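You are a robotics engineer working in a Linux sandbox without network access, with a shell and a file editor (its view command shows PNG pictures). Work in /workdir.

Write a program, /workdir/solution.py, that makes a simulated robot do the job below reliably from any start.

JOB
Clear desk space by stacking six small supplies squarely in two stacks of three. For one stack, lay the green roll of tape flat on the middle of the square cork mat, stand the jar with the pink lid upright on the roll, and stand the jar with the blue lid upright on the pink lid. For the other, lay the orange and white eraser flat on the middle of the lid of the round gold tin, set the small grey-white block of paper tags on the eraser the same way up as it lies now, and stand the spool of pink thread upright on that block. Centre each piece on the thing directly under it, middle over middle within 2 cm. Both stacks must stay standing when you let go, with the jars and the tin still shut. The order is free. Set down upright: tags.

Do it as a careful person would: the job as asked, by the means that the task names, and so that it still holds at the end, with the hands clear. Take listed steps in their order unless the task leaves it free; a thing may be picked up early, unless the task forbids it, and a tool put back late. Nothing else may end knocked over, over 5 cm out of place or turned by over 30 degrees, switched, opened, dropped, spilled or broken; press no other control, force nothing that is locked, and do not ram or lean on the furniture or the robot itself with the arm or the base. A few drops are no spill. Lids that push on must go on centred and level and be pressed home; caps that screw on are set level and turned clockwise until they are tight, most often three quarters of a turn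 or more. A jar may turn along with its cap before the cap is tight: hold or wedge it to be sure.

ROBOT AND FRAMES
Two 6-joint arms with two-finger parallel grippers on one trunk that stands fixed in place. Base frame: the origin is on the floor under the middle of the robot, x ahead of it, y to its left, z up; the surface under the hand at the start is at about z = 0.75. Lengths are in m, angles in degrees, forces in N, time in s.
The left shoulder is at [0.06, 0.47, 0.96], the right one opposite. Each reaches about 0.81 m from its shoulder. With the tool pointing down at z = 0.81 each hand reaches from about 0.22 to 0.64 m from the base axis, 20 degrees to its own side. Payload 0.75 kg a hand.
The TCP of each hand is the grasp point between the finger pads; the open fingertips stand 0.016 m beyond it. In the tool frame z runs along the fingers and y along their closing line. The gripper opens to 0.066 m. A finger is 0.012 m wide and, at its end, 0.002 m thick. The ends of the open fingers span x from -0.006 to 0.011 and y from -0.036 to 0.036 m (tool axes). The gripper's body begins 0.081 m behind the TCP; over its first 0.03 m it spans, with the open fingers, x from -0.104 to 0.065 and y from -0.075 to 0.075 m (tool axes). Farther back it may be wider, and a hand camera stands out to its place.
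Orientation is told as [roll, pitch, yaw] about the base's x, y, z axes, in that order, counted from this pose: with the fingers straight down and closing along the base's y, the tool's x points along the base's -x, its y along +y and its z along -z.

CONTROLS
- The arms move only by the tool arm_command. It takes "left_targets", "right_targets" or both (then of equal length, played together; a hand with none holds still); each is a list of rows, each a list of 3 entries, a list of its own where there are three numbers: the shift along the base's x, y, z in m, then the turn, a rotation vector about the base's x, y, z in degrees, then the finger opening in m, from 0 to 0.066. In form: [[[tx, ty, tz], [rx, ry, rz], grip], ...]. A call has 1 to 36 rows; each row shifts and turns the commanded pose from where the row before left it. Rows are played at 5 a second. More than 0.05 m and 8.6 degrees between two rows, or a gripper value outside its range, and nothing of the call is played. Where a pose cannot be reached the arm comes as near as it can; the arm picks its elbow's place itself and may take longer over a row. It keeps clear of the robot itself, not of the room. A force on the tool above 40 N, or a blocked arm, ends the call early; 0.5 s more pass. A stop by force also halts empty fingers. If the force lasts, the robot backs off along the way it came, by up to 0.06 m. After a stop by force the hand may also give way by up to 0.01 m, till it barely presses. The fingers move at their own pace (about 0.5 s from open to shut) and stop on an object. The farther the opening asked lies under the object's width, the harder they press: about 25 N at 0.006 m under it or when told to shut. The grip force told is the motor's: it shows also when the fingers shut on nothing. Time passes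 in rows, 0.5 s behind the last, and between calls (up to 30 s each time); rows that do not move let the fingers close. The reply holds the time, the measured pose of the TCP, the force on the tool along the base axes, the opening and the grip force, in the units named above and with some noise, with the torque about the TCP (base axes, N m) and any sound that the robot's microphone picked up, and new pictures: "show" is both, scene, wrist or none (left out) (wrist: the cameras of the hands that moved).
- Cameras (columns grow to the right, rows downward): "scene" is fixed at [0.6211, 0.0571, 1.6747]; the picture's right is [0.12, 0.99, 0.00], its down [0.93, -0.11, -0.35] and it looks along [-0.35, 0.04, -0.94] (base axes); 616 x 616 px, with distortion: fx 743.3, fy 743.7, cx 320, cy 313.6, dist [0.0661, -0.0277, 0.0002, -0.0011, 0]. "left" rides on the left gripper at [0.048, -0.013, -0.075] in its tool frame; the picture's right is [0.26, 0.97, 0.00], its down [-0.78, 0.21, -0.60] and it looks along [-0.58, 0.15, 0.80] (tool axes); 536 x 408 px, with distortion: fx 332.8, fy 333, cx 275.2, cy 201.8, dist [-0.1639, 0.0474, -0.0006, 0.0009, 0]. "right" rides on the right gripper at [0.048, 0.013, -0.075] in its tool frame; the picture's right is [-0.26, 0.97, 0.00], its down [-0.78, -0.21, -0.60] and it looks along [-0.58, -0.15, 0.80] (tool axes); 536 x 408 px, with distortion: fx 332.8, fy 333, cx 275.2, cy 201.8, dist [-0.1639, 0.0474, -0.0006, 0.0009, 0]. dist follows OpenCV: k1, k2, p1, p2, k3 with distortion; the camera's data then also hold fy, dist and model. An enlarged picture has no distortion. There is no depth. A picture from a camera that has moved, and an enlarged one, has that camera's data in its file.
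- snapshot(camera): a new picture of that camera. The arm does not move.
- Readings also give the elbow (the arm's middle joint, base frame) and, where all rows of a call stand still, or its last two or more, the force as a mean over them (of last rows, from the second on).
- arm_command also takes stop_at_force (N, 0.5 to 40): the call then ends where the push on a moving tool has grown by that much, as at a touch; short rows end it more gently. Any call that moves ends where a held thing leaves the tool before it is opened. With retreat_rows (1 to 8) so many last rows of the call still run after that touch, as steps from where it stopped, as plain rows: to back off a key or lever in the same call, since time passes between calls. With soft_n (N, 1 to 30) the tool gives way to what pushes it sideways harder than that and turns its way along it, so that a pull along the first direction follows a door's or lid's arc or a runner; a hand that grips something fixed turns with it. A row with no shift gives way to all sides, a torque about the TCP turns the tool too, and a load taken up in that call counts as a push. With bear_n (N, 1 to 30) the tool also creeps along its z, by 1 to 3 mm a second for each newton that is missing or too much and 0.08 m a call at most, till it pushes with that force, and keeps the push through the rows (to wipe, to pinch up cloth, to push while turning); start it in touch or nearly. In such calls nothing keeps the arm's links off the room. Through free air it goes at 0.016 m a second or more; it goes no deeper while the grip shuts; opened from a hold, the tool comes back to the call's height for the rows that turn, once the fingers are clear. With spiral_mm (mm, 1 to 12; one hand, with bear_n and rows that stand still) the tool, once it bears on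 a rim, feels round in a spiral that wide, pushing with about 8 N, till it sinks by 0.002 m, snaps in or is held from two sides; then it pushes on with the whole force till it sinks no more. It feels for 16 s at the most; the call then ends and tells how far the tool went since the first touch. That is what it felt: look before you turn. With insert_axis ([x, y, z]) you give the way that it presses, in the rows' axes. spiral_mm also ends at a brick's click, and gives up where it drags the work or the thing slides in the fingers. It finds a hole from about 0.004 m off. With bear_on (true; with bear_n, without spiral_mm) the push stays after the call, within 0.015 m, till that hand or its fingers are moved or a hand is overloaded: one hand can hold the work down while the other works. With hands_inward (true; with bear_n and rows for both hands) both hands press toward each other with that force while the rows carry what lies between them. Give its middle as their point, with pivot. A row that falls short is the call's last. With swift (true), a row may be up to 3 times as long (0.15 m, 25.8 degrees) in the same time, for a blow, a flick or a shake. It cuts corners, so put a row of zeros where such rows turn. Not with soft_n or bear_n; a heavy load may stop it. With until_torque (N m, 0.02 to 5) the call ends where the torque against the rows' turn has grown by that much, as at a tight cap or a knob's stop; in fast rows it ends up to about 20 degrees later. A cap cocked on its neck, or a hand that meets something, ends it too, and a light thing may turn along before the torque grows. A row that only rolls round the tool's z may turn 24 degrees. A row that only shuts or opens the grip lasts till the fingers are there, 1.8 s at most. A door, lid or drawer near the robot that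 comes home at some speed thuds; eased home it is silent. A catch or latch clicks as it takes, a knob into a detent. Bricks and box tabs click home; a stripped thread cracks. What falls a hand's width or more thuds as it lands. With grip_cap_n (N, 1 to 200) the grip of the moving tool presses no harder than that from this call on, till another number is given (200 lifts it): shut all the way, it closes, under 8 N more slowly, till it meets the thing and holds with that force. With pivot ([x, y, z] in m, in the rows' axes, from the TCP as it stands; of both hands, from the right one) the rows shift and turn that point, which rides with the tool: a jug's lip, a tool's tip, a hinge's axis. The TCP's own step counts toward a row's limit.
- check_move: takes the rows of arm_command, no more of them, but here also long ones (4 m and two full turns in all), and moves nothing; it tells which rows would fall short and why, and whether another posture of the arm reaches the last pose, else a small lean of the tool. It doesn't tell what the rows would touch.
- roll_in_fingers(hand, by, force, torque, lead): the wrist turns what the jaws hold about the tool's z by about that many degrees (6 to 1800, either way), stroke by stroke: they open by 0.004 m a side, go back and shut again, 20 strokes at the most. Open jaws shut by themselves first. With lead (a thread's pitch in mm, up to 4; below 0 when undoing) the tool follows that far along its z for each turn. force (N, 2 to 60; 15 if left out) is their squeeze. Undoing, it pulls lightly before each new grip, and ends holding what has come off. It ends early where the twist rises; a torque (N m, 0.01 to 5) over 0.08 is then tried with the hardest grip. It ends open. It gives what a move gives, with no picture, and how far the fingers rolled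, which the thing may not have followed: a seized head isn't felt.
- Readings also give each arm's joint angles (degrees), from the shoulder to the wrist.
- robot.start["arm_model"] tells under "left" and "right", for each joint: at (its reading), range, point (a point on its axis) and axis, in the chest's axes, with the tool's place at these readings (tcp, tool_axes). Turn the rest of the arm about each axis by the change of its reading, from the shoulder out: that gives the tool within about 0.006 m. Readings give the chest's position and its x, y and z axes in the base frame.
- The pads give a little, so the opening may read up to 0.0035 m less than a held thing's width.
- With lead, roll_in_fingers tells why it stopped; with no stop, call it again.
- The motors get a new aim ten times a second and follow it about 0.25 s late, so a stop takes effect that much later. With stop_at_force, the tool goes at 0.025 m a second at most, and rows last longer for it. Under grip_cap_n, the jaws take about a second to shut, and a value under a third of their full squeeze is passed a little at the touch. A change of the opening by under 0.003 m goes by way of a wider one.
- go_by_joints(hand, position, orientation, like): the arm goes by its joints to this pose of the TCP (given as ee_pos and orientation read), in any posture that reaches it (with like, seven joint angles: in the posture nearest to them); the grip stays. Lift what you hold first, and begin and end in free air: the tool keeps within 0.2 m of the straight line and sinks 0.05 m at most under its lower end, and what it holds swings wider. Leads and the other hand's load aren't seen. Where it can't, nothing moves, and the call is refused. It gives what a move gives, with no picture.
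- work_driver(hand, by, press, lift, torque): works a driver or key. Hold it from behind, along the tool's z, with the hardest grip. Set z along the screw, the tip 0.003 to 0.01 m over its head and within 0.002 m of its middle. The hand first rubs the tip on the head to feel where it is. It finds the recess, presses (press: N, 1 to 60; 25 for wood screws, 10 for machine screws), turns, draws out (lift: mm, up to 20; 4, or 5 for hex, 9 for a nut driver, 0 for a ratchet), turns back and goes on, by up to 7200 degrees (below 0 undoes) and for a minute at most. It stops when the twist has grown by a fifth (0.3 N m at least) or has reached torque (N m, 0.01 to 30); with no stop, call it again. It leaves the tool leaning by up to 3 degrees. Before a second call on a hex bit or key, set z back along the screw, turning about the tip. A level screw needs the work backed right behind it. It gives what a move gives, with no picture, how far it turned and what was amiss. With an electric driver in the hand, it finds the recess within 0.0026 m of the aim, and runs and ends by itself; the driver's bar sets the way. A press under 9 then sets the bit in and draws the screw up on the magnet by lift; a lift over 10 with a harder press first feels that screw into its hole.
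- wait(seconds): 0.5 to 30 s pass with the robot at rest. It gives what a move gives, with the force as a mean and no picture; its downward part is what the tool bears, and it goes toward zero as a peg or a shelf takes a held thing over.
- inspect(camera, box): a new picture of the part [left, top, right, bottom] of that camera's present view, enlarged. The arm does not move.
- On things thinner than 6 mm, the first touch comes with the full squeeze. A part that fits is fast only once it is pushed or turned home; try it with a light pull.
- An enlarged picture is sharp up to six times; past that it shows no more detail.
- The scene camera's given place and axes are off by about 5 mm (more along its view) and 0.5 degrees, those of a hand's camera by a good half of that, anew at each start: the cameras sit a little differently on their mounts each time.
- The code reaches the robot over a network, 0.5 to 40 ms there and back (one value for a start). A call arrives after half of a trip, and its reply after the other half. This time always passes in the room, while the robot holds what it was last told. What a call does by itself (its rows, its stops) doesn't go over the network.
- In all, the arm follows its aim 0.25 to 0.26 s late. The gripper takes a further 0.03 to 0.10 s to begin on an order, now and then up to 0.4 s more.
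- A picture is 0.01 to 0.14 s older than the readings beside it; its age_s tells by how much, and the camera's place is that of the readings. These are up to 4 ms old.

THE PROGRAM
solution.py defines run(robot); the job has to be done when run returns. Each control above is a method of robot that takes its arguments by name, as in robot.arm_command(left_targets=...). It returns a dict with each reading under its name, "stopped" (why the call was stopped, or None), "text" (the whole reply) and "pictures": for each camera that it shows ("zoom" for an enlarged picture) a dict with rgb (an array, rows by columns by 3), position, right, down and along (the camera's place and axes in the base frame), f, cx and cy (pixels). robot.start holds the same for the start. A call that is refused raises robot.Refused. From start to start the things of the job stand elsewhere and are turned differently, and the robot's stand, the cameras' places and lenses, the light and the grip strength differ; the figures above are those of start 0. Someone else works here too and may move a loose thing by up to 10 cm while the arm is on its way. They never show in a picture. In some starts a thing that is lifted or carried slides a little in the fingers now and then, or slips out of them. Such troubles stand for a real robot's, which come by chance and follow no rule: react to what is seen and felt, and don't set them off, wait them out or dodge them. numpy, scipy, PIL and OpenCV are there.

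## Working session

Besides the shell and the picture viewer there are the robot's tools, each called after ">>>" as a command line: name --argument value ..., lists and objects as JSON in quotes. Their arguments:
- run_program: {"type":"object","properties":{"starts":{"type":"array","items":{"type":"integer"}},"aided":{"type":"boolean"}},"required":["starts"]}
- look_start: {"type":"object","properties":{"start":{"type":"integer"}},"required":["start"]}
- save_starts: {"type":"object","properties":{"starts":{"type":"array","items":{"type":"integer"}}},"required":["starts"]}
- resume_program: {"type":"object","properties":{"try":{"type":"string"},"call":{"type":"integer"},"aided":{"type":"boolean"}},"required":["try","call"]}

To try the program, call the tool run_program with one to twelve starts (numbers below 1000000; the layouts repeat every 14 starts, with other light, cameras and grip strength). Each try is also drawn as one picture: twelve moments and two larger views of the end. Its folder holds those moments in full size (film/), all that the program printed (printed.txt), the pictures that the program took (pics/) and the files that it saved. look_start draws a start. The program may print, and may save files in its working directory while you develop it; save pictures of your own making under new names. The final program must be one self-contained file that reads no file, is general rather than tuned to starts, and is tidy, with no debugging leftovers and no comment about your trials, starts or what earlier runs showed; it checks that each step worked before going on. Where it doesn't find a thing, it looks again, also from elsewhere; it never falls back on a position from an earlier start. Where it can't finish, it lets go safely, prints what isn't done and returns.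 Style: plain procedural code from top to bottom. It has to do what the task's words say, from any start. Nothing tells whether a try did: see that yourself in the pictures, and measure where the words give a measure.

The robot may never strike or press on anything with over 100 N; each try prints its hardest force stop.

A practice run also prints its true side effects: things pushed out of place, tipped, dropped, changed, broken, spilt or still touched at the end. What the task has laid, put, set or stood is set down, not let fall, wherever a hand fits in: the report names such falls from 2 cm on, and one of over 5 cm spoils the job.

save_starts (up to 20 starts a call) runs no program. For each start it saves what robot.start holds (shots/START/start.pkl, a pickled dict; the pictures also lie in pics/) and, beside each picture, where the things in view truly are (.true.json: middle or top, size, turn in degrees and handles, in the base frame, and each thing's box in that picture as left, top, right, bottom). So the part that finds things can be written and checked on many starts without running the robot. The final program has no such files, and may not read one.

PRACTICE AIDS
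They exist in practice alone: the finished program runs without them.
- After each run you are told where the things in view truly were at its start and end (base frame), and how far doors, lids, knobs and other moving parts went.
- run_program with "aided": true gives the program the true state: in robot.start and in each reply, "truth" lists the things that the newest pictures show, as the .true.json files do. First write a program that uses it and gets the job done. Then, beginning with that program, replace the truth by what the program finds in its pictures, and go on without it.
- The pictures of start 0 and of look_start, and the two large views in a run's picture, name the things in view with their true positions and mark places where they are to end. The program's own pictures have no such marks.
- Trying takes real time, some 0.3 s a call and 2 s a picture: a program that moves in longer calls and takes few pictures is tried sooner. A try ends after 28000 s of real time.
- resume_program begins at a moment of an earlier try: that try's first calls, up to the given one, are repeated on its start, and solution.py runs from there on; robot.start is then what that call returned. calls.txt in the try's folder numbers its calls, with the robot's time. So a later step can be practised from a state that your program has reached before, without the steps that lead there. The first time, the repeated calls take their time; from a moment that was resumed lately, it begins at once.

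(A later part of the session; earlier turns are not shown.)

```bash
cd /workdir/dev; cat src/50_plan.py src/60_survey.py
```

```text
# ---------------------------------------------------------------- planning

REACH = 0.585  # the farthest that the wrist is sent from the shoulder
WRIST = np.array([0, 0, -0.2])
TOO_MUCH = 100  # the cost of what can't be done

# Where the fingertips meet in the thing's frame, and how wide the thing is there. The roll is taken by its wall.
GRIPS = {"tape": ((0, 0.024, 0.006), 0.014), "pink jar": ((0, 0, 0.043), 0.056), "blue jar": ((0, 0, 0.035), 0.048),
         "eraser": ((0, 0, 0.0045), 0.022), "tags": ((0, 0, 0.009), 0.022), "spool": ((0, 0, 0.022), 0.024)}
LEANS = (0, 10, 20, 30, 40)  # of the tool from the thing's upright axis
RIGHTING_LEANS = (47, 55, 62, 90, 110, 125, -47, -55, -62, -90, -110, -125)

FINGER_SURFACE = np.concatenate([np.linspace(FINGER[a], FINGER[b], count)
                                 for a, b, count in ((1, 0, 8), (0, 7, 6), (2, 8, 8), (3, 5, 10), (3, 6, 16))])
BODY_SURFACE = np.array(
    [(x, y, -0.075) for x in np.linspace(-0.035, 0.035, 4) for y in np.linspace(-0.078, 0.078, 9)]
    + [(x, y, z) for x in np.linspace(-0.112, 0.068, 10) for y in (-0.03, 0, 0.03) for z in (-0.075, -0.135)]
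    + [(x, y, z) for x in (-0.04, 0.04) for y in (-0.04, 0.04) for z in (-0.17, -0.21)])
REAR_CORNERS = np.array([(0.022, 0.053, -0.09), (0.022, -0.053, -0.09), (0.022, 0, -0.14)])


def hand_surface(opening):
    return np.concatenate([finger_points(FINGER_SURFACE, opening, side) for side in (-1, 1)] + [BODY_SURFACE])


def at_each(poses, points):
    return np.einsum("nij,pj->npi", poses[:, :3, :3], points) + poses[:, None, :3, 3]


def gaps_to(things, points):
    """For each thing, the least distance of each set of points from it."""
    return np.array([distance_to(name, pose, points).min(-1) for name, pose in things.items()]
                    + [np.ones(points.shape[:-2])])


def posture_costs(arm, tools):
    """A cost for each tool pose: of stretching, leaning, twisting, nearing the trunk and repeating a failure."""
    stretch = tools[:, :3, :3] @ WRIST + tools[:, :3, 3] - arm["points"][1]
    length, outward = np.linalg.norm(stretch, axis=1), unit(stretch * [1, 1, 0])
    twist = np.arccos(np.clip((tools[:, :3, 1] * np.cross(UP, outward)).sum(1), -1, 1))
    lean = np.degrees(np.arccos(np.clip(-tools[:, 2, 2], -1, 1)))
    slope = np.arcsin(stretch[:, 2] / length) - np.arccos(np.minimum(length / (REACH + 0.02), 1))
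    forearm = outward * np.cos(slope)[:, None] + UP * np.sin(slope)[:, None]
    bend = (np.cross(forearm, tools[:, :3, 2]) * np.cross(UP, outward)).sum(1)
    failed = sum(ramp(np.linalg.norm((tools - tool) * [1, 1, 1, 10], axis=(1, 2)), 0.8, 0.2)
                 for tool in arm["failures"])
    barred = ((length > REACH) | (length < 0.18) | (twist > 2.2) | (bend < 0.17) | (lean > 63)
              | (np.abs(tools[:, 2, 1]) > 0.05) | (tools[:, 1, 1] < -0.95))
    return (TOO_MUCH * barred + 3 * ramp(length, REACH - 0.07, REACH) ** 2 + 1.5 * twist ** 2 + (lean / 35) ** 2
            + 3 * ramp(bend, 0.4, 0.17) + 8 * ramp(at_each(tools, REAR_CORNERS)[..., 0].min(1), 0.2, 0.17) + 3 * failed)


def awkwardness(arm, tools, opening, things):
    """The posture costs, with those of coming near the things, the desk and whatever stands behind the things."""
    costs = posture_costs(arm, tools)
    possible = costs < TOO_MUCH
    points = at_each(tools[possible], hand_surface(opening))
    gaps = gaps_to(things, points)
    beyond = points[..., 0].max(1) - max(pose[0, 3] for pose in things.values())
    costs[possible] += ((2 * ramp(gaps, 0.02, 0) + 20 * ramp(gaps, 0.005, -0.003) + 50 * (gaps < -0.004)).sum(0)
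                        + 6 * ramp(beyond, 0.06, 0.12) + 40 * ramp(beyond, 0.12, 0.2)
                        + TOO_MUCH * ramp(points[:, -len(BODY_SURFACE):, 2].min(1), DESK_Z + 0.008, DESK_Z))
    return costs


def spins(name):
    """The turns about its upright axis that leave the thing's shape as it is."""
    return np.array([pose_of(0, about("z", angle)) for angle in range(0, 360, 15 if is_round(name) else 180)])


def grips(name, upright):
    """The ways to hold the thing: (cost, the tool's pose in the thing's frame, the poses to take it at, opening)."""
    point, width = GRIPS[name]
    sides = (-1, 1) if point[1] else (1,)
    slides = (0,) if is_round(name) else (0, -0.01, 0.01)
    rooms = [(0.02, 0), (0.01, 0)] + ([] if is_round(name) else [(0.044, 0.015), (0.044, -0.015)])
    for lean, side, slide, (spare, aside) in itertools.product(LEANS if upright else RIGHTING_LEANS, sides, slides, rooms):
        deeper = np.sin(np.radians(lean)) * np.array([0.003, 0, 0.003] if upright else [0.005, 0, 0])
        place = np.multiply(point, [1, side, 1]) + [slide, 0, 0] + deeper
        grip = pose_of(place, about("y", -lean) @ FINGERS_DOWN) @ pose_of(-PINCH)
        cost = (lean / 14) ** 2 * bool(point[1]) + 150 * abs(slide) + 3 * (spare < 0.02) + 400 * abs(aside)
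        yield cost, grip, spins(name) @ shifted(grip, [0, aside, 0]), min(width + spare, FULL_OPENING)


def plans_for(arm, things, name, goals, later):
    """The ways for this arm to bring the thing to one of the goals, each with its later cost: (cost, plan).

    In a plan, take is the tool's pose in the thing's present frame, and leave the tool's pose at the goal.
    """
    others = without(things, name)
    for cost, grip, takes, opening in grips(name, is_upright(things[name])):
        taking = awkwardness(arm, things[name] @ takes, opening, others)
        leaving = awkwardness(arm, goals @ grip, opening, others) + later
        for i, j in itertools.product(np.argsort(taking)[:5], np.argsort(leaving)[:4]):
            plan = dict(arm=arm, opening=opening, take=takes[i], leave=goals[j] @ grip, goal=goals[j])
            yield cost + taking[i] + leaving[j], plan


def onward_costs(arms, others, name, poses, goals, later):
    """For each pose of the thing, the least cost of bringing it from there to one of the goals."""
    costs = []
    for arm, (cost, grip, takes, opening) in itertools.product(arms, grips(name, is_upright(poses[0]))):
        taking = awkwardness(arm, (poses[:, None] @ takes).reshape(-1, 4, 4), opening, others)
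        leaving = awkwardness(arm, goals @ grip, opening, others) + later
        costs.append(cost + taking.reshape(len(poses), -1).min(1) + leaving.min())
    return np.min(costs, axis=0)


def goals_on(things, name, support):
    """The poses in which the thing sits rightly on its support. The tags lie along the eraser."""
    angles = heading(things[support]) + np.array([0, 180]) if name == "tags" else range(0, 360, 15)
    return np.array([pose_of(top_of(support, things[support]), about("z", angle)) for angle in angles])


def poses_on_desk(desk, others, name, upright):
    """Poses of the thing at free spots between the desk's two corners, and a cost for the lack of room at each."""
    places = itertools.product(*[np.arange(low + 0.02, high, 0.04) for low, high in zip(*desk)])
    angles = (0,) if upright and is_round(name) else range(0, 360, 30)
    poses = np.array([pose_of((x, y, 0), about("z", angle)) @ resting_pose(name, DESK_Z, upright)
                      for (x, y), angle in itertools.product(places, angles)])
    room = gaps_to(others, at_each(poses, MODELS[name]["hull"])).min(0)
    return poses, 8 * ramp(room, 0.05, 0.01) + TOO_MUCH * (room < 0.008)


def reaches(robot, arm, tool):
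    """Asks the robot whether the arm can come down to this pose, with a little room toward its trunk."""
    angles = arm["angles"]
    command, rows = forward(arm, angles + arm["lag"])[0], []
    stops = [tool_pose(arm), shifted(tool, UP * 0.1), shifted(tool, UP * 0.03), tool, shifted(tool, [-0.005, 0, 0])]
    for start, goal in zip(stops, stops[1:]):
        for pose in path_between(start, goal, 0.1):
            angles = angles_for(arm, pose, angles, arm["errors"])
        previous, command = command, forward(arm, angles)[0]
        step = step_between(previous, command)
        rows.append([step[:3].tolist(), np.degrees(step[3:]).tolist(), arm["opening"]])
    return not cut_short(robot.check_move(**{arm["hand"] + "_targets": rows}))


def choose_plan(robot, arms, things, name, goals, later, limit):
    """The easiest plan under the limit that an arm can carry out, with the other arm parked; else None."""
    answers = {}
    for cost, plan in sorted((each for arm in arms for each in plans_for(arm, things, name, goals, later)), key=first):
        if cost >= limit or len(answers) > 60:
            break
        park(robot, next(arm for arm in arms if arm is not plan["arm"]), things)
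        for tool in (things[name] @ plan["take"], plan["leave"]):
            key = (plan["arm"]["hand"], *tool.round(3).flat)
            if key not in answers:
                answers[key] = reaches(robot, plan["arm"], tool)
            if not answers[key]:
                break
        else:
            return plan
    return None


def plan_transfer(robot, arms, desk, things, name, support):
    """A plan that brings the thing onto the support, or to a stop on the desk from which that is easier.

    Without a support, the plan only clears the thing away.
    """
    others = without(things, name)
    poses, costs = poses_on_desk(desk, others, name, True)
    turns = spins(name) if is_round(name) else np.eye(4)[None]
    stops = (poses[:, None] @ turns).reshape(-1, 4, 4)
    if not support:
        return choose_plan(robot, arms, things, name, stops, costs.repeat(len(turns)), TOO_MUCH)
    goals = goals_on(things, name, support)
    plan = choose_plan(robot, arms, things, name, goals, 0, 25) if is_upright(things[name]) else None
    if plan:
        return plan
    later = (costs + onward_costs(arms, others, name, poses, goals, 0)).repeat(len(turns))
    if is_upright(things[name]):
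        goals, later = np.r_[goals, stops], np.r_[np.zeros(len(goals)), later + 10]
    else:
        poses, costs = poses_on_desk(desk, others, name, False)
        costs += onward_costs(arms, others, name, poses, stops, later) + 10
        goals, later = np.r_[stops, poses, poses @ pose_of(0, about("z", 180))], np.r_[later, costs, costs]
    return choose_plan(robot, arms, things, name, goals, later, TOO_MUCH)


def way_is_clear(arm, things, poses, margin):
    surface = hand_surface(max(arm["width"], arm["opening"]))
    if arm["held"]:
        surface = np.r_[surface, to_world(in_hand(arm), MODELS[arm["held"]]["hull"])]
    points = at_each(np.array(poses), surface)
    return min(gaps_to(things, points).min(), points[..., 2].min() - DESK_Z) > margin


def travel(robot, arm, things, goal, floor=DESK_Z):
    """Moves the tool to the goal, across no lower than the floor and high enough to clear every thing."""
    start = tool_pose(arm)
    for height in np.arange(floor, DESK_Z + 0.3, 0.01):
        ends = [at_height(pose, max(height, pose[2, 3])) for pose in (start, goal)]
        if way_is_clear(arm, things, path_between(*ends, 0.02), 0.012):
            break
    stops = [ends[0]] * int(height > start[2, 3] + 0.002) + [ends[1]] * int(height > goal[2, 3] + 0.002) + [goal]
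    return all(move(robot, arm, stop) for stop in stops)


def lookout(arm, x, y, angle, height=0.23):
    """A pose with the fingers down: at x, at y toward the arm's own side, and turned toward the other side."""
    return pose_of((x, arm["side"] * y, DESK_Z + height), about("z", -arm["side"] * angle) @ FINGERS_DOWN)


def park(robot, arm, things):
    """Takes the hand to the side, out of the way of the scene camera and the other arm."""
    goal = lookout(arm, 0.28, 0.53, 0, 0.3)
    for _ in range(3):
        if np.linalg.norm((tool_pose(arm) - goal)[:3, 3]) > 0.05:
            travel(robot, arm, things, goal, DESK_Z + 0.2)
    arm["opening"] = FULL_OPENING


def viewpoint(view, arm, things, support, above):
    """A tool pose near the one above the support from which the hand camera sees it past the held thing."""
    tools = np.array([shifted(above, shift + UP * rise) for shift in level_shifts(0.075, 0.025) for rise in (0, 0.025)])
    choices = [(-np.inf, above)]
    for tool, cost in zip(tools, awkwardness(arm, tools, arm["width"], things)):
        if cost < TOO_MUCH and way_is_clear(arm, things, [tool], 0.014):
            camera = dict(view, pose=tool @ arm["mount"])
            shape = outline(camera, support, things[support], things)
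            share = pixel_values(view["free"], project(camera, shape["edges"])).sum() / shape["whole"]
            away = np.linalg.norm((tool - above)[:3, 3] * [1, 1, 2])
            choices.append((min(share, 0.8) - 3 * away - 0.05 * cost, tool))
    return max(choices, key=first)[1]


# ---------------------------------------------------------------- finding the things

SAFE_HEIGHT = DESK_Z + 0.13  # of an empty tool, over anything that stands on the desk by itself
SURE = 0.62  # the least likeness at which a thing counts as found in a new place
CERTAIN = 0.8  # the likeness from which on no other place is tried
MOST_OFF_CENTRE = 0.014
LOOKOUTS = ((0.3, 0.24, 35), (0.38, 0.17, 85), (0.28, 0.36, 70), (0.27, 0.1, 85), (0.27, 0.36, 0), (0.42, 0.38, 75))


def get_bearings(robot, arm, things):
    """Learns the arm's errors afresh from two wide views of the things."""
    arm.update(errors=np.zeros(len(ERROR_SPREAD)), doubt=np.diag(ERROR_SPREAD ** 2), last_look=None)
    views = 0
    for place in LOOKOUTS:
        if views < 2 and travel(robot, arm, things, lookout(arm, *place), SAFE_HEIGHT):
            look(robot, arm, things)
            views += arm["last_look"] is arm["angles"]
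    park(robot, arm, things)


def off_centre(name, pose, support, base):
    """How far the thing's middle lies from that of the support on whose top it lies; infinite if it isn't so high."""
    if abs(span_of(name, pose)[0] - span_of(support, base)[1]) > 0.002 or not is_upright(base):
        return np.inf
    return np.hypot(*(middle_of(name, pose) - middle_of(support, base))[:2])


def rests_on(things, name, support):
    """Whether the thing stands upright and centred on the support."""
    return (name in things and support in things and is_upright(things[name])
            and off_centre(name, things[name], support, things[support]) < MOST_OFF_CENTRE)


def bearers_of(name, pose, things):
    """The things on whose top the thing lies, centred or not."""
    return [other for other, base in without(things, name).items() if off_centre(name, pose, other, base) < 0.02
            or off_centre(name, pose, other, base) < 0.12
            and distance_to(other, base, np.r_[middle_of(name, pose)[:2], top_of(other, base)[2]]) < 0.004]


def is_borne(name, pose, things):
    return span_of(name, pose)[0] < DESK_Z + 0.002 or bool(bearers_of(name, pose, things))


def resting_poses(name, things):
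    """The ways in which the thing may rest: upright on the desk or its stack, or fallen over if it is tall."""
    stack = next(stack for stack in STACKS if name in stack)
    below = stack[:stack.index(name)]
    levels = [DESK_Z] + [DESK_Z + HEIGHT["mat"]] * bool(below)
    tops = [top_of(other, things[other])[2] for other in below if other in things and other != "mat"]
    return ([resting_pose(name, level, True) for level in levels + tops]
            + [resting_pose(name, level, False) for level in levels if HEIGHT[name] > 0.04])


def reversed_pose(name, pose):
    """The thing turned end over end, so that its coloured parts stay where they are."""
    lowest = min(part["low"] for part in PARTS[name] if part["top"])
    return pose @ pose_of(UP * (lowest + HEIGHT[name]), about("y", 180))


def jar_way_round(view, name, pose):
    """A fallen jar's pose or its reverse: the one that has the beads and the label below the lid."""
    busy = np.abs(edge_map(view, 1.0)) * (1 - cv2.blur(colour_map(view, "gold"), (5, 5)))
    body = np.concatenate([level_shifts(0.014, 0.002) + UP * z for z in np.arange(0.006, 0.04, 0.002)])
    return max(pose, reversed_pose(name, pose), key=lambda way: pixel_values(busy, project(view, to_world(way, body))).sum())


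def end_viewpoints(arms, things, name):
    """Tool poses from which a hand camera looks at an end of a fallen thing: (cost, arm, tool)."""
    middle, axis = middle_of(name, things[name]), heading(things[name][:, 2:])
    for arm, end, swing, distance in itertools.product(arms, (0, 180), range(-40, 41, 10), (0.16, 0.2, 0.24, 0.28)):
        rotation = about("z", axis + end + swing) @ FINGERS_DOWN
        tool = pose_of(middle + rotation @ (distance * unit([1.1, 0, -1]) - arm["mount"][:3, 3]), rotation)
        if way_is_clear(arm, things, [tool], 0.015):
            yield awkwardness(arm, tool[None], FULL_OPENING, things)[0] + 30 * distance + (swing / 30) ** 2, arm, tool


def find_spool_top(robot, arms, things):
    """Looks at one end of the fallen spool for the hole that only its top has."""
    for cost, arm, tool in sorted(end_viewpoints(arms, things, "spool"), key=first)[:6]:
        if cost < TOO_MUCH and travel(robot, arm, things, tool, SAFE_HEIGHT):
            view = look(robot, arm, things)
            if spot(view, things, "spool"):
                near, far = sorted((things["spool"], reversed_pose("spool", things["spool"])),
                                   key=lambda way: -to_local(way, view["pose"][:3, 3])[2])
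                hole = project(view, to_world(near, level_shifts(0.004, 0.0005) + UP * HEIGHT["spool"]))
                things["spool"] = near if pixel_values(np.abs(edge_map(view, 0.7)), hole).mean() > 0.35 else far
                return park(robot, arm, things)
        park(robot, arm, things)


def close_up(robot, scene, name, pose, things):
    """Checks a place in an enlarged scene picture: (how surely the thing is there, its pose, that picture)."""
    middle = middle_of(name, pose)
    half = (0.14 if name == "mat" else 0.095) * pixels_per_metre(scene, middle)
    centre = np.clip(project(scene, middle), half, np.array(scene["free"].shape[::-1]) - 10 - half)
    box = [int(edge) for edge in np.r_[centre - half, centre + half]]
    view = view_of(robot.inspect(camera="scene", box=box)["pictures"]["zoom"])
    pose = best_shift(view, name, pose, level_shifts(0.012, 0.001), 0.001, things)[1]
    return (*rated(view, name, pose, things, 0.003), view)


def plausible(pose, expected):
    """From 0.6 to 1: things lie within the hands' reach, or near where they last were."""
    near = 0 if expected is None else ramp(np.hypot(*(pose - expected)[:2, 3]), 0.2, 0.12)
    return 0.6 + 0.4 * max(ramp(np.hypot(*pose[:2, 3]), 0.68, 0.6), near)


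def find(robot, view, name, expected, things, enlarge):
    """The best place at which the picture, or with enlarge a close-up of it, shows the thing: (sureness, pose)."""
    best = (0.0, None)
    for resting in resting_poses(name, things):
        found = [(sureness * plausible(pose, expected), pose) for sureness, pose in search(view, name, resting, things)
                 if sureness > 0.3 and is_borne(name, pose, things)]
        for sureness, pose in sorted(found, key=first, reverse=True)[:5]:
            shown = view
            if enlarge:
                sureness, pose, shown = close_up(robot, view, name, pose, things)
                sureness *= plausible(pose, expected)
            if name.endswith("jar") and not is_upright(pose):
                pose = jar_way_round(shown, name, pose)
            best = max(best, (sureness, pose), key=first)
            if best[0] > CERTAIN:
                return best
    return best


def scan_scene(robot, expected):
    """The things that the scene camera shows, each sought first where it is expected.

    A piece that is hidden in a stack is taken to be there as long as the piece on it is.
    """
    scene, things, doubtful = view_of(robot.snapshot(camera="scene")["pictures"]["scene"]), {}, {}
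    for stack in STACKS:
        for name, above in zip(stack[::-1], (None,) + stack[::-1]):
            if name != stack[0] and above in things and rests_on(expected, above, name):
                things[name] = shifted(expected[name], (things[above] - expected[above])[:3, 3])
            elif name in expected:
                doubtful[name] = close_up(robot, scene, name, expected[name], things)[:2]
                if doubtful[name][0] > SURE:
                    things[name] = doubtful[name][1]
    for name in PARTS:
        if name not in things:
            sureness, pose = doubtful.get(name, (0.0, None))
            sureness, pose = max((sureness + SURE - SEEN, pose),
                                 find(robot, scene, name, expected.get(name), things, True), key=first)
            if sureness > SURE:
                things[name] = pose
    return things


def survey(robot, arms, expected):
    """Finds the things with the scene camera, and with the hand cameras those that it doesn't show."""
    for arm in arms:
        park(robot, arm, expected)
    things = scan_scene(robot, {name: pose for name, pose in expected.items() if is_borne(name, pose, expected)})
    for arm in arms[::-1]:
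        for place in LOOKOUTS:
            missing = [name for name in PARTS if name not in things]
            if missing and travel(robot, arm, {**expected, **things}, lookout(arm, *place), SAFE_HEIGHT):
                view = look(robot, arm, things)
                for name in missing:
                    sureness, pose = find(robot, view, name, expected.get(name), things, False)
                    if sureness > SURE:
                        things[name] = pose
        park(robot, arm, things)
    if "spool" in things and not is_upright(things["spool"]):
        find_spool_top(robot, arms, things)
    return things
```

```bash
cd /workdir/dev; cat src/70_steps.py; cat trace.py; cat tr.sh; cat margins.py; ls ../runs | tail -30
```

```text
# ---------------------------------------------------------------- the job

HOVER = 0.02  # how high a held thing hangs over what it leaves or comes to
MOST_TURNS = 8  # at one piece


def is_holding(arm):
    width = GRIPS[arm["held"]][1]
    return 0.58 * width < arm["width"] < width + 0.005


def rise_to_clear(name, pose, tool):
    """How far the tool has to rise for its fingertips to be level with the thing's top."""
    return span_of(name, pose)[1] - to_world(tool, PINCH)[2]


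def let_go(robot, arm):
    """Opens the fingers gently and lifts them clear of what they held."""
    name, tool = arm["held"], tool_pose(arm)
    rise = rise_to_clear(name, tool @ in_hand(arm), tool)
    unload(robot, arm)
    set_fingers(robot, arm, arm["width"] + 0.005)
    set_fingers(robot, arm, max(arm["width"], GRIPS[name][1] + 0.003) + 0.012)
    arm["held"] = None
    move(robot, arm, shifted(tool, UP * (rise + 0.02)), 0.012)


def pick(robot, arm, things, name, plan):
    """Takes the thing, looking at it on the way down. Tells whether it is in the hand."""
    take, arm["opening"] = plan["take"], FULL_OPENING
    just_over = rise_to_clear(name, things[name], things[name] @ take) + 0.012
    backed_off = shifted(things[name] @ take @ pose_of(-0.06 * UP), UP * just_over)
    if not travel(robot, arm, things, backed_off, SAFE_HEIGHT):
        return False
    for rise, tolerance in ((just_over, 0.002), (0, 0.0014), (0, 0.002)):
        if not spot(look(robot, arm, things), things, name):
            return False
        goal, arm["opening"] = shifted(things[name] @ take, UP * rise), plan["opening"]
        if not rise and not settle(robot, arm, at_height(goal, tool_pose(arm)[2, 3]), 0.002):
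            return False
        if not settle(robot, arm, goal, tolerance):
            return False
    set_fingers(robot, arm, 0, rows=3)
    view, tool = hand_view(robot, arm), tool_pose(arm)
    aside = to_local(tool, middle_of(name, things[name]))[1]
    things[name] = shifted(things[name], (GRIPS[name][0][1] * np.sign(aside) - aside) * tool[:3, 1] * [1, 1, 0])
    spot(view, things, name, 0.004)
    arm.update(held=name, as_taken=inverse(tool) @ things[name], slide=np.zeros(6),
               marks=marks_on(view, name, things[name]))
    if not is_holding(arm):
        let_go(robot, arm)
        return False
    del things[name]
    return True


def tool_for(arm, leave, goal):
    """The tool pose near leave that puts the held thing, as it sits in the fingers, level at the goal's place."""
    held = leave @ in_hand(arm)
    rotation = Rotation.align_vectors([goal[:3, 2]], [held[:3, 2]])[0].as_matrix() @ held[:3, :3]
    if not is_round(arm["held"]):
        rotation = about("z", (heading(goal) - heading(rotation) + 90) % 180 - 90) @ rotation
    return pose_of(goal[:3, 3], rotation) @ inverse(in_hand(arm))


def lower_to_touch(robot, arm, level, leeway=0.006):
    """Lowers the tool in small steps till it sinks no more. Tells whether that was near the expected level."""
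    stalls = 0
    for _ in range(60):
        tool = tool_pose(arm)
        height = tool[2, 3]
        if height < level - leeway or not move(robot, arm, shifted(tool, -0.002 * UP)):
            return False
        stalls = stalls + 1 if height - tool_pose(arm)[2, 3] < 0.0007 else 0
        if stalls >= (1 if height < level + 0.0005 else 2 if height < level + 0.003 else 4):
            return height < level + leeway
    return False


def lid_has_popped(arm):
    return arm["heard"].rfind("pop") > arm["heard"].rfind("snap")


def press_lid_home(robot, arm, top):
    """Presses with the fingertips on the top of a stack till the lid in it snaps shut again."""
    above = tool_pose(arm)
    touching = shifted(above, top - to_world(above, PINCH))
    set_fingers(robot, arm, 0.008)
    if settle(robot, arm, shifted(touching, UP * 0.009)) and lower_to_touch(robot, arm, touching[2, 3] + 0.001):
        for _ in range(9):
            if lid_has_popped(arm):
                push(robot, arm, np.r_[0.5 * (touching - tool_pose(arm))[:2, 3], -0.002])
        unload(robot, arm)
    move(robot, arm, above, 0.012)
    set_fingers(robot, arm, FULL_OPENING)


def place(robot, arm, things, support, plan):
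    """Carries the held thing to its goal, on the support or on the desk, and sets it down there."""
    name, goal = arm["held"], plan["goal"]
    if not move(robot, arm, shifted(tool_pose(arm), UP * HOVER), 0.012) or not is_holding(arm):
        return False
    view = look(robot, arm, things)
    if support:
        on_support = inverse(things[support]) @ goal
        above = shifted(tool_for(arm, plan["leave"], goal), UP * HOVER)
        if not travel(robot, arm, things, viewpoint(view, arm, things, support, above)):
            return False
        if not spot(look(robot, arm, things), things, support):
            return False
        goal = things[support] @ on_support
    if not travel(robot, arm, things, shifted(tool_for(arm, plan["leave"], goal), UP * HOVER)):
        return False
    for _ in range(2):
        view = look(robot, arm, things)
        if not is_holding(arm) or support and is_gone(view, things, support):
            return False
        goal = things[support] @ on_support if support else goal
        tool = tool_for(arm, plan["leave"], goal)
        if not settle(robot, arm, shifted(tool, UP * 0.007)):
            return False
    if not lower_to_touch(robot, arm, tool[2, 3]):
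        return False
    let_go(robot, arm)
    things[name] = tool @ in_hand(arm)
    for _ in range(2):
        if support and lid_has_popped(arm):
            press_lid_home(robot, arm, top_of(name, things[name]))
    travel(robot, arm, things, tool_pose(arm) @ pose_of(-0.02 * UP))
    view = look(robot, arm, things)
    return spot(view, things, name) and not (support and is_gone(view, things, support))


def put_back(robot, arm, things, origin):
    """Sets what the hand still holds down where it came from."""
    name, tool = arm["held"], origin @ inverse(in_hand(arm))
    if arm["width"] > 0.004:
        if not travel(robot, arm, things, shifted(tool, UP * HOVER)):
            tool = at_height(tool_pose(arm), tool[2, 3])
    if arm["width"] > 0.004:
        lower_to_touch(robot, arm, tool[2, 3])
        let_go(robot, arm)
        things[name] = origin
    arm["held"] = None


def transfer(robot, arms, desk, things, name, support):
    """Brings the thing onto the support, or one step nearer to that. Tells whether the step worked."""
    plan = plan_transfer(robot, arms, desk, things, name, support)
    if plan is None:
        return False
    arm, origin = plan["arm"], things[name]
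    if not pick(robot, arm, things, name, plan):
        arm["failures"].append(origin @ plan["take"])
        return False
    if not place(robot, arm, things, support if bearers_of(name, plan["goal"], things) else None, plan):
        arm["failures"].append(plan["leave"])
        if arm["held"]:
            put_back(robot, arm, things, origin)
        return False
    return True


def next_piece(things, stack):
    """The lowest piece of the stack that isn't in place, with its support; None if the stack is done."""
    return next(((name, support) for support, name in zip(stack, stack[1:]) if not rests_on(things, name, support)), None)


def topmost_on(things, name):
    """The thing that has to be lifted first to get at this one."""
    loads = [other for other in things if name in bearers_of(other, things[other], things)]
    return topmost_on(things, loads[0]) if loads else name


def build_stacks(robot, arms, things):
    """Stacks piece after piece, and surveys the desk anew whenever a step fails and when all seems done."""
    places = np.array([pose[:2, 3] for pose in things.values()])
    desk, turns, failures = (places.min(0), places.max(0)), dict.fromkeys(PARTS, 0), 0
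    for arm in arms:
        get_bearings(robot, arm, things)
    while True:
        steps = [step for step in (next_piece(things, stack) for stack in STACKS) if step and turns[step[0]] < MOST_TURNS]
        if not steps:
            return
        name, support = steps[0]
        found = name in things and support in things
        turns[name] += 1 if found else 4
        if found and topmost_on(things, name) != name:
            name, support = topmost_on(things, name), None
        worked = found and transfer(robot, arms, desk, things, name, support)
        failures = 0 if worked else failures + 1
        if not worked or not any(next_piece(things, stack) for stack in STACKS):
            surveyed = survey(robot, arms, things)
            things.clear()
            things.update(surveyed)
        if failures == 2:
            for arm in arms:
                get_bearings(robot, arm, things)


def run(robot):
    arms, things = [arm_of(robot.start, hand) for hand in ("left", "right")], {}
    try:
        for arm in arms:
            park(robot, arm, things)
            arm["mount"] = camera_mount([robot.start, hold_still(robot, arm, show="wrist")], arm["hand"])
        things = survey(robot, arms, things)
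        if things:
            build_stacks(robot, arms, things)
    except robot.Refused as refusal:
        print(f"Stopped, because the robot refused a call: {refusal}")
    for arm in arms:
        if arm["held"]:
            lower_to_touch(robot, arm, DESK_Z + 0.025)
            let_go(robot, arm)
        park(robot, arm, things)
    for stack in STACKS:
        undone = [f"the {name} is not on the {support}" for support, name in zip(stack, stack[1:])
                  if not rests_on(things, name, support)]
        print(f"Not done: {', '.join(undone)}." if undone else f"The stack on the {stack[0]} stands.")


# ======== dev tracing ========
import pickle as _pk, copy as _cp, time as _tm, traceback as _tb, os as _os
np.set_printoptions(suppress=True, precision=1, linewidth=200)
import warnings as _w; _w.filterwarnings('ignore', 'Gimbal')
_F = open('trace.txt', 'w'); _REC = []; _N = [0]; _T = [0.0]; _LAST = {}
def _log(*a):
    print('%3d %5.1f' % (_N[0], _T[0]), *a, file=_F); _F.flush()
def _ps(p):
    return '%s%s' % (p[:3, 3] * 1000, Rotation.from_matrix(p[:3, :3]).as_euler('xyz', degrees=True))
def _pt(p):
    return _ps(p @ pose_of(0, FINGERS_DOWN))
def _st(s):
    return '%s%s' % (s[:3] * 1000, np.degrees(s[3:]))
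class _Robot:
    def __init__(s, r): s._r = r; s.start = r.start; s.Refused = r.Refused
    def __getattr__(s, k):
        f = getattr(s._r, k)
        def g(**kw):
            _N[0] += 1
            r = f(**kw); _T[0] = r.get('time_s', _T[0]); _LAST['r'] = r
            _REC.append(('call', _N[0], k, kw, {a: b for a, b in r.items() if a != 'pictures'}))
            if r.get('stopped') or ('short' in r['text'] and k != 'check_move') or 'sound' in r['text'] or 'hear' in r['text']:
                _log('!! REPLY', r.get('stopped'), '|', ' / '.join(l for l in r['text'].split('\n') if not l.startswith(('left_', 'right_', 'chest', 'time_s')))[:400])
            return r
        return g
def _wrap(name):
    def deco(h):
        f = globals()[name]
        globals()[name] = lambda *a, **k: h(f, *a, **k)
    return deco
@_wrap('move')
def _(f, robot, arm, goal, *a, **k):
    before = {x: _cp.deepcopy(arm[x]) for x in ('angles', 'lag', 'errors', 'held')}
    ok = f(robot, arm, goal, *a, **k)
    _REC.append(('move', _N[0], arm['hand'], before, goal, a, {x: _cp.deepcopy(arm[x]) for x in ('angles', 'lag')}, ok))
    _log('    mv', arm['hand'][0], _pt(goal), 'miss', _st(step_between(goal, tool_pose(arm))), 'F', _LAST['r'][arm['hand'] + '_contact_force'], '' if ok else 'STOPPED')
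    return ok
@_wrap('set_fingers')
def _(f, robot, arm, *a, **k):
    f(robot, arm, *a, **k); _log('   fingers %.1f -> %.1f' % (arm['opening'] * 1000, arm['width'] * 1000), _LAST['r'][arm['hand'] + '_grip_force'], _pt(tool_pose(arm)))
@_wrap('look')
def _(f, robot, arm, things, *a, **k):
    a0, t0 = _cp.deepcopy(arm), dict(things); c = _tm.process_time()
    view = f(robot, arm, things, *a, **k); seen = None
    a0.update(angles=arm['angles'], width=arm['width'])
    _REC.append(('look', _N[0], a0, t0, _cp.deepcopy(arm), dict(things), seen))
    _log('  LOOK', arm['hand'][0], 'corr', _st(step_between(tool_pose(a0), tool_pose(arm))),
         ' '.join('%s:%.2f%s' % (n[:4], likeness(view, n, things[n], things)[0], (things[n] - t0[n])[:2, 3] * 1000) for n in in_sight(view, things) if n in t0),
         ('HELD %s' % _st(arm['slide'])) if arm['held'] else '', '%.1fs' % (_tm.process_time() - c))
    return view
@_wrap('spot')
def _(f, view, things, name, *a):
    p = things[name]; r = f(view, things, name, *a)
    _REC.append(('spot', _N[0], name, view['pose'], dict(things), r))
    _log('  spot', name, r, '%.2f %.2f' % likeness(view, name, things[name], things), _st(step_between(p, things[name]))); return r
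@_wrap('close_up')
def _(f, robot, scene, name, pose, things):
    r = f(robot, scene, name, pose, things); _REC.append(('close', _N[0], name, pose, dict(things), r[:2]))
    _log('  close_up', name, '%.2f' % r[0], _ps(r[1])); return r
@_wrap('survey')
def _(f, *a):
    _log('SURVEY'); r = f(*a); _REC.append(('survey', _N[0], dict(r))); _log('SURVEY missing', [n for n in PARTS if n not in r]); return r
@_wrap('choose_plan')
def _(f, robot, arms, things, name, *a):
    r = f(robot, arms, things, name, *a)
    _log(' plan', name, *([r['arm']['hand'], _pt(things[name] @ r['take']), _pt(r['leave']), r['opening']] if r else ['NONE'])); return r
@_wrap('lower_to_touch')
def _(f, robot, arm, level):
    r = f(robot, arm, level); _log(' lower_to_touch', 'ok' if r else 'FAILED', arm['held'], '%.1f' % (1000 * (tool_pose(arm)[2, 3] - level))); return r
for _n in ('pick', 'place'):
    def _h(f, *a, _n=_n, **k):
        r = f(*a, **k); _log(' ' + _n, 'ok' if r else 'FAILED'); return r
    _wrap(_n)(_h)
@_wrap('transfer')
def _(f, robot, arms, desk, things, name, support):
    _log('TRANSFER', name); r = f(robot, arms, desk, things, name, support)
    _log('TRANSFER', name, 'ok' if r else 'FAILED', (things[name] - things[support])[:3, 3] * 1000 if name in things and support in things else '')
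    if not r: print('failed', name, 'at call', _N[0])
    return r
@_wrap('run')
def _(f, robot):
    try: f(_Robot(robot))
    except Exception: _log(_tb.format_exc()); print(_tb.format_exc()[-900:])
    _pk.dump(_REC, open('rec.pkl', 'wb')); print('calls', _N[0], 'cpu %.0f' % _tm.process_time())
#!/bin/bash
# tr.sh run from to [grep -v pattern]
awk -v a=$2 -v b=$3 '$1>=a && $1<=b' /workdir/runs/$1/trace.txt | grep -v "${4:-ZZZZ}" | tr -s ' ' | sed 's/\[ /[/g; s/ \]/]/g; s/\. / /g; s/\.\]/]/g; s/-0\([] ]\)/0\1/g' | cut -c1-230
import glob,re,sys
for d in sorted(glob.glob('/workdir/runs/'+sys.argv[1])):
    try: L=open(d+'/trace.txt',errors='ignore').read().split('\n')
    except Exception: continue
    out=[]
    for l in L:
        n=l.split()[0] if l.split() else ''
        m=re.search(r'spot (.*?) (True|False) ([\d.]+) ([\d.]+)',l)
        if m and (float(m[3])<0.58 or m[2]=='False'): out.append('%s spot %s %s %s/%s'%(n,m[1],m[2][0],m[3],m[4]))
        m=re.search(r'close_up (.*?) ([\d.]+) \[',l)
        if m and float(m[2])<(0.5 if m[1]=='tin' and int(n)>100 else 0.72): out.append('%s close %s %s'%(n,m[1],m[2]))
        if '!!' in l: out.append(n+' '+l[l.index('!!'):][:110])
        if 'FAILED' in l and 'TRANSFER' not in l or 'NONE' in l or 'STOPPED' in l: out.append(n+' '+re.sub(r'\s+',' ',l[10:])[:40])
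        m=re.search(r'HELD \[(.*?)\]\[(.*?)\]',l)
        if m:
            a=[float(x) for x in (m[1]+' '+m[2]).split()]
            if max(map(abs,a))>3.6: out.append('%s slide %.0f,%.0f,%.0f'%(n,a[0],a[2],a[4]))
    print(d.split('/')[-1],'; '.join(out))
013_start4
013_start6
014_start20
014_start21
014_start22
014_start23
014_start24
014_start25
014_start26
014_start27
014_start28
014_start29
014_start30
014_start31
015_start5
016_start5
017_start28
017_start7
018_start32
018_start33
018_start34
018_start35
018_start36
018_start37
018_start38
018_start39
018_start40
018_start41
018_start42
018_start43
```

```bash
cd /workdir/dev; echo == 42; ./tr.sh 018_start42 98 135 ' mv '; echo; ./tr.sh 018_start42 195 260 ' mv '; cat ../runs/018_start42/printed.txt; ls ../runs/018_start42
```

```text
== 42
 98 161.7 LOOK l corr [0.2 0.3 -0.5][-0.1 0 0] mat:1.00[0 0.1] blue:0.80[-0.2 0.1] tin:0.67[0.3 -0.2] tags:0.90[0.1 -0.1] 0.6s
 98 161.7 spot blue jar True 0.82 1.00 [0.1 0 0][0 0 0]
100 165.0 LOOK l corr [0.2 0.3 -0.2][0 0 0] mat:0.94[0 -0.1] blue:0.81[-0.4 -0.1] tin:0.75[-0.1 -0.5] 0.5s
100 165.0 spot blue jar True 0.87 1.00 [-0.1 0.1 0][0 0 -0.8]
101 166.9 fingers 0.0 -> 46.7 23.9 [398.4 30.5 801.7][0 -20.2 -44.9]
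102 167.7 spot blue jar True 0.71 0.85 [0 -0.3 0][0 0 0]
102 167.7 pick ok
104 169.9 LOOK l corr [0 0 0.2][0 0 -0.1] mat:0.98[-0.2 0.2] tin:0.53[0.2 0.2] tags:0.89[0.1 0] HELD [0 0 0][0 0 0] 2.2s
105 174.9 !! REPLY stopped in row 9 (left hand): the held thing left the tool; the commanded pose is now the measured one | left joints allow a turn about the tool's z of: [150.0, -190.0] / stopped in row 9 (left hand): the held t
105 174.9 place FAILED
105 174.9 TRANSFER blue jar FAILED 
105 174.9 SURVEY
109 181.1 close_up pink jar 0.86 [461 179.5 774.5][0 0 -15.7]
110 181.1 close_up mat 0.99 [459.9 177.8 750][0 0 2.7]
111 181.1 close_up spool 0.91 [349 176.3 750][0 0 0]
112 181.1 close_up tags 0.98 [372.9 -85.4 750][0 0 89.7]
113 181.1 close_up eraser 0.98 [278.2 1.6 750][0 0 -90]
114 181.1 close_up tin 0.71 [468.1 -119.2 750][0 0 0]
115 181.1 close_up blue jar 0.89 [402.8 76.1 750][0 0 0]
115 181.1 SURVEY missing []
115 181.1 TRANSFER blue jar
117 181.1 plan blue jar left [399.7 77 801.9][0 -30 -15] [458.2 181.1 905.9][0 -30 -30] 0.066
119 190.3 LOOK l corr [-1.3 -0.7 0][0.4 0.2 -0.2] pink:0.69[0 1.3] tape:0.93[0.8 -0.3] mat:0.93[0 0.5] tin:0.64[0.2 -0.7] blue:0.90[-0.6 -0.6] 1.0s
119 190.3 spot blue jar True 0.90 1.00 [-0.1 0 0][0 0 0]
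123 195.6 LOOK l corr [-0.1 0.1 0][0 0 0] tape:0.62[0.2 -0.2] blue:0.80[0.1 -0.1] 0.5s
123 195.6 spot blue jar True 0.80 1.00 [0 -0.1 0][0 0 0.3]
128 201.1 LOOK l corr [0.2 0 -0.9][0 -0.2 0] blue:0.43[-0.7 -0.1] 0.4s
128 201.1 spot blue jar True 0.41 1.00 [0.3 0 0][0 0 -1.1]
130 203.7 fingers 0.0 -> 46.2 24.2 [400.4 76 802.4][-0.4 -30.1 -15.7]
131 204.4 spot blue jar False 0.34 0.91 [0 0 0][0 0 0]
131 204.4 pick ok
133 206.7 LOOK l corr [0 0 0][0 0 0] HELD [0 0 0][0 0 0] 1.9s
135 211.6 LOOK l corr [0.8 1.3 0.4][-0.3 -0.1 -0.1] pink:0.74[-0.6 0] tin:0.59[0.3 -0.4] HELD [0 0 0][0 0 0] 2.2s
135 211.6 spot pink jar True 0.79 1.00 [0 0 0][0 0 -0.1]

195 291.0 LOOK r corr [0.3 -0.1 0.5][-0.8 0 -0.2] pink:0.80[0.2 0.2] tape:0.83[0 1.4] mat:0.88[1 0.1] spoo:0.72[-1 -0.6] tags:0.98[-0.2 -0.5] tin:0.86[0 -0.5] eras:0.91[0.3 0] 1.2s
195 291.0 spot tags True 0.98 0.90 [0 -0.1 0][0 0 0]
197 295.4 LOOK r corr [-0.4 -0.5 0][-0.1 0 0] pink:0.67[-0.3 0.2] tape:0.79[0.2 0.3] mat:0.86[-0.1 -0.2] spoo:0.77[0 0.2] tags:0.84[0.1 0.4] tin:0.80[0.2 0.1] 0.7s
197 295.4 spot tags True 0.84 1.00 [0 -0.1 0][0 0 0]
199 298.2 LOOK r corr [-0.1 -0.1 0.3][-0.1 -0.1 0] tape:0.78[0.4 0.3] mat:0.81[-0.2 -0.2] spoo:0.80[0.2 0] tags:0.82[-0.1 0.1] 0.7s
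199 298.2 spot tags True 0.82 1.00 [0 -0.1 0][0 0 0]
200 300.3 fingers 0.0 -> 21.1 24.1 [372.6 -88.2 774.8][0.1 -20.2 89.6]
201 301.0 spot tags True 0.79 0.56 [0 -0.1 0][0 0 0.2]
201 301.0 pick ok
203 303.2 LOOK r corr [0 0.3 0.1][0 0 0] pink:0.77[0.3 0] mat:0.91[-0.2 -0.3] spoo:0.56[-0.3 -0.7] tin:0.81[-0.2 0.2] HELD [0 0 0][0 0 0] 0.7s
205 307.0 LOOK r corr [0.4 0.7 -0.1][0.2 0 0] tin:0.75[0 -0.1] eras:0.88[-0.2 0.1] HELD [0.7 0 2.1][0 0 0] 0.8s
205 307.0 spot eraser True 0.86 0.93 [0 0 0][0 0 0.2]
207 309.9 LOOK r corr [-0.1 0.1 -0.3][0 0.1 0] tin:0.93[0.4 0.6] eras:0.99[-0.1 -0.8] HELD [0.7 0 1.4][0 0 0] 0.7s
209 312.2 LOOK r corr [0.1 0 -0.3][0 0 0] tin:0.92[0 0] eras:0.67[-0.1 0.1] HELD [0.7 0 1.4][0 0 0] 0.8s
213 316.1 lower_to_touch ok tags 0.2
215 317.7 fingers 26.1 -> 25.9 0.0 [470.2 -122.5 822.1][-0.3 -20.6 60]
216 318.5 fingers 37.9 -> 38.1 0.0 [470.2 -122.3 822.2][-0.1 -20.6 59.8]
219 321.7 LOOK r corr [-0.2 0.1 0.2][0.1 0 0.1] tin:0.94[-0.7 -0.1] eras:0.19[0 0] tags:0.98[1.3 -0.4] 0.6s
219 321.7 spot tags True 0.96 0.89 [-0.1 0 0][0 0 0]
219 321.7 place FAILED
219 321.7 TRANSFER tags FAILED [1 -0.4 12]
219 321.7 SURVEY
223 329.4 close_up blue jar 0.88 [461.2 178 854][0 0 -14.9]
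224 329.4 close_up mat 0.99 [459.9 177.9 750][0 0 2.7]
225 329.4 close_up spool 0.92 [349 176.3 750][0 0 0]
226 329.4 close_up tags 0.98 [470.9 -120.8 795.5][0 0 59.8]
227 329.4 close_up tin 0.69 [468.6 -118.7 750][0 0 0.1]
227 329.4 SURVEY missing []
227 329.4 TRANSFER spool
229 329.4 plan spool right [346.3 171.7 788.3][0 -40 60] [465.4 -120.8 857.8][0 -40 0] 0.044
233 341.4 LOOK r corr [1.1 0.9 0.2][0.1 0 0] blue:0.67[-0.8 -0.2] pink:0.96[0.1 0.6] tape:0.90[-0.4 -0.5] mat:0.83[0.9 0.1] spoo:0.92[0.1 -0.2] 0.8s
233 341.4 spot spool True 0.89 0.70 [-0.1 -0.2 0][0 0 0.4]
235 345.2 LOOK r corr [-0.1 -0.7 -0.1][0 -0.2 0] tape:0.96[0.1 0.2] mat:0.96[-0.3 -0.2] spoo:0.75[0.3 0.3] 0.7s
235 345.2 spot spool True 0.70 0.86 [0.2 0.3 0][0 0 -5.7]
241 351.3 LOOK r corr [-0.3 -0.2 0.8][-0.2 0.2 0.1] pink:0.77[-0.1 0.2] mat:0.82[0.1 -0.5] spoo:0.64[0.7 0.6] 0.6s
241 351.3 spot spool True 0.66 1.00 [-0.2 -0.2 0][0 0 6.3]
244 355.1 fingers 0.0 -> 24.0 24.0 [346.6 171.4 788][0.2 -39.7 61]
245 355.8 spot spool True 0.64 0.74 [1.1 0.5 0][0 0 0]
245 355.8 pick ok
247 358.2 LOOK r corr [0.1 0 0][0 0 0] tape:0.99[-0.2 0] HELD [0 0 0][0 0 0] 1.0s
249 364.5 LOOK r corr [-0.8 1.4 0.1][0.1 0.6 0.2] tags:0.80[0.6 -0.4] eras:0.80[-0.5 0.2] HELD [0 0 0][0 0 0] 1.0s
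249 364.5 spot tags True 0.83 0.75 [-0.1 0 0][0 0 -0.1]
251 367.2 LOOK r corr [-0.6 0 -0.3][0.1 -0.3 -0.1] tags:0.83[0.1 0] HELD [0 0 0][0 0 0] 0.8s
254 370.5 LOOK r corr [0.3 0.4 -0.1][-0.3 0 -0.1] tags:0.77[-0.5 0.1] HELD [0 0 0][0 0 0] 0.8s
failed blue jar at call 105
failed tags at call 219
The stack on the mat stands.
The stack on the tin stands.
calls 274 cpu 99
calls.txt
film
film.png
pics
printed.txt
rec.pkl
solution.py
trace.txt
```

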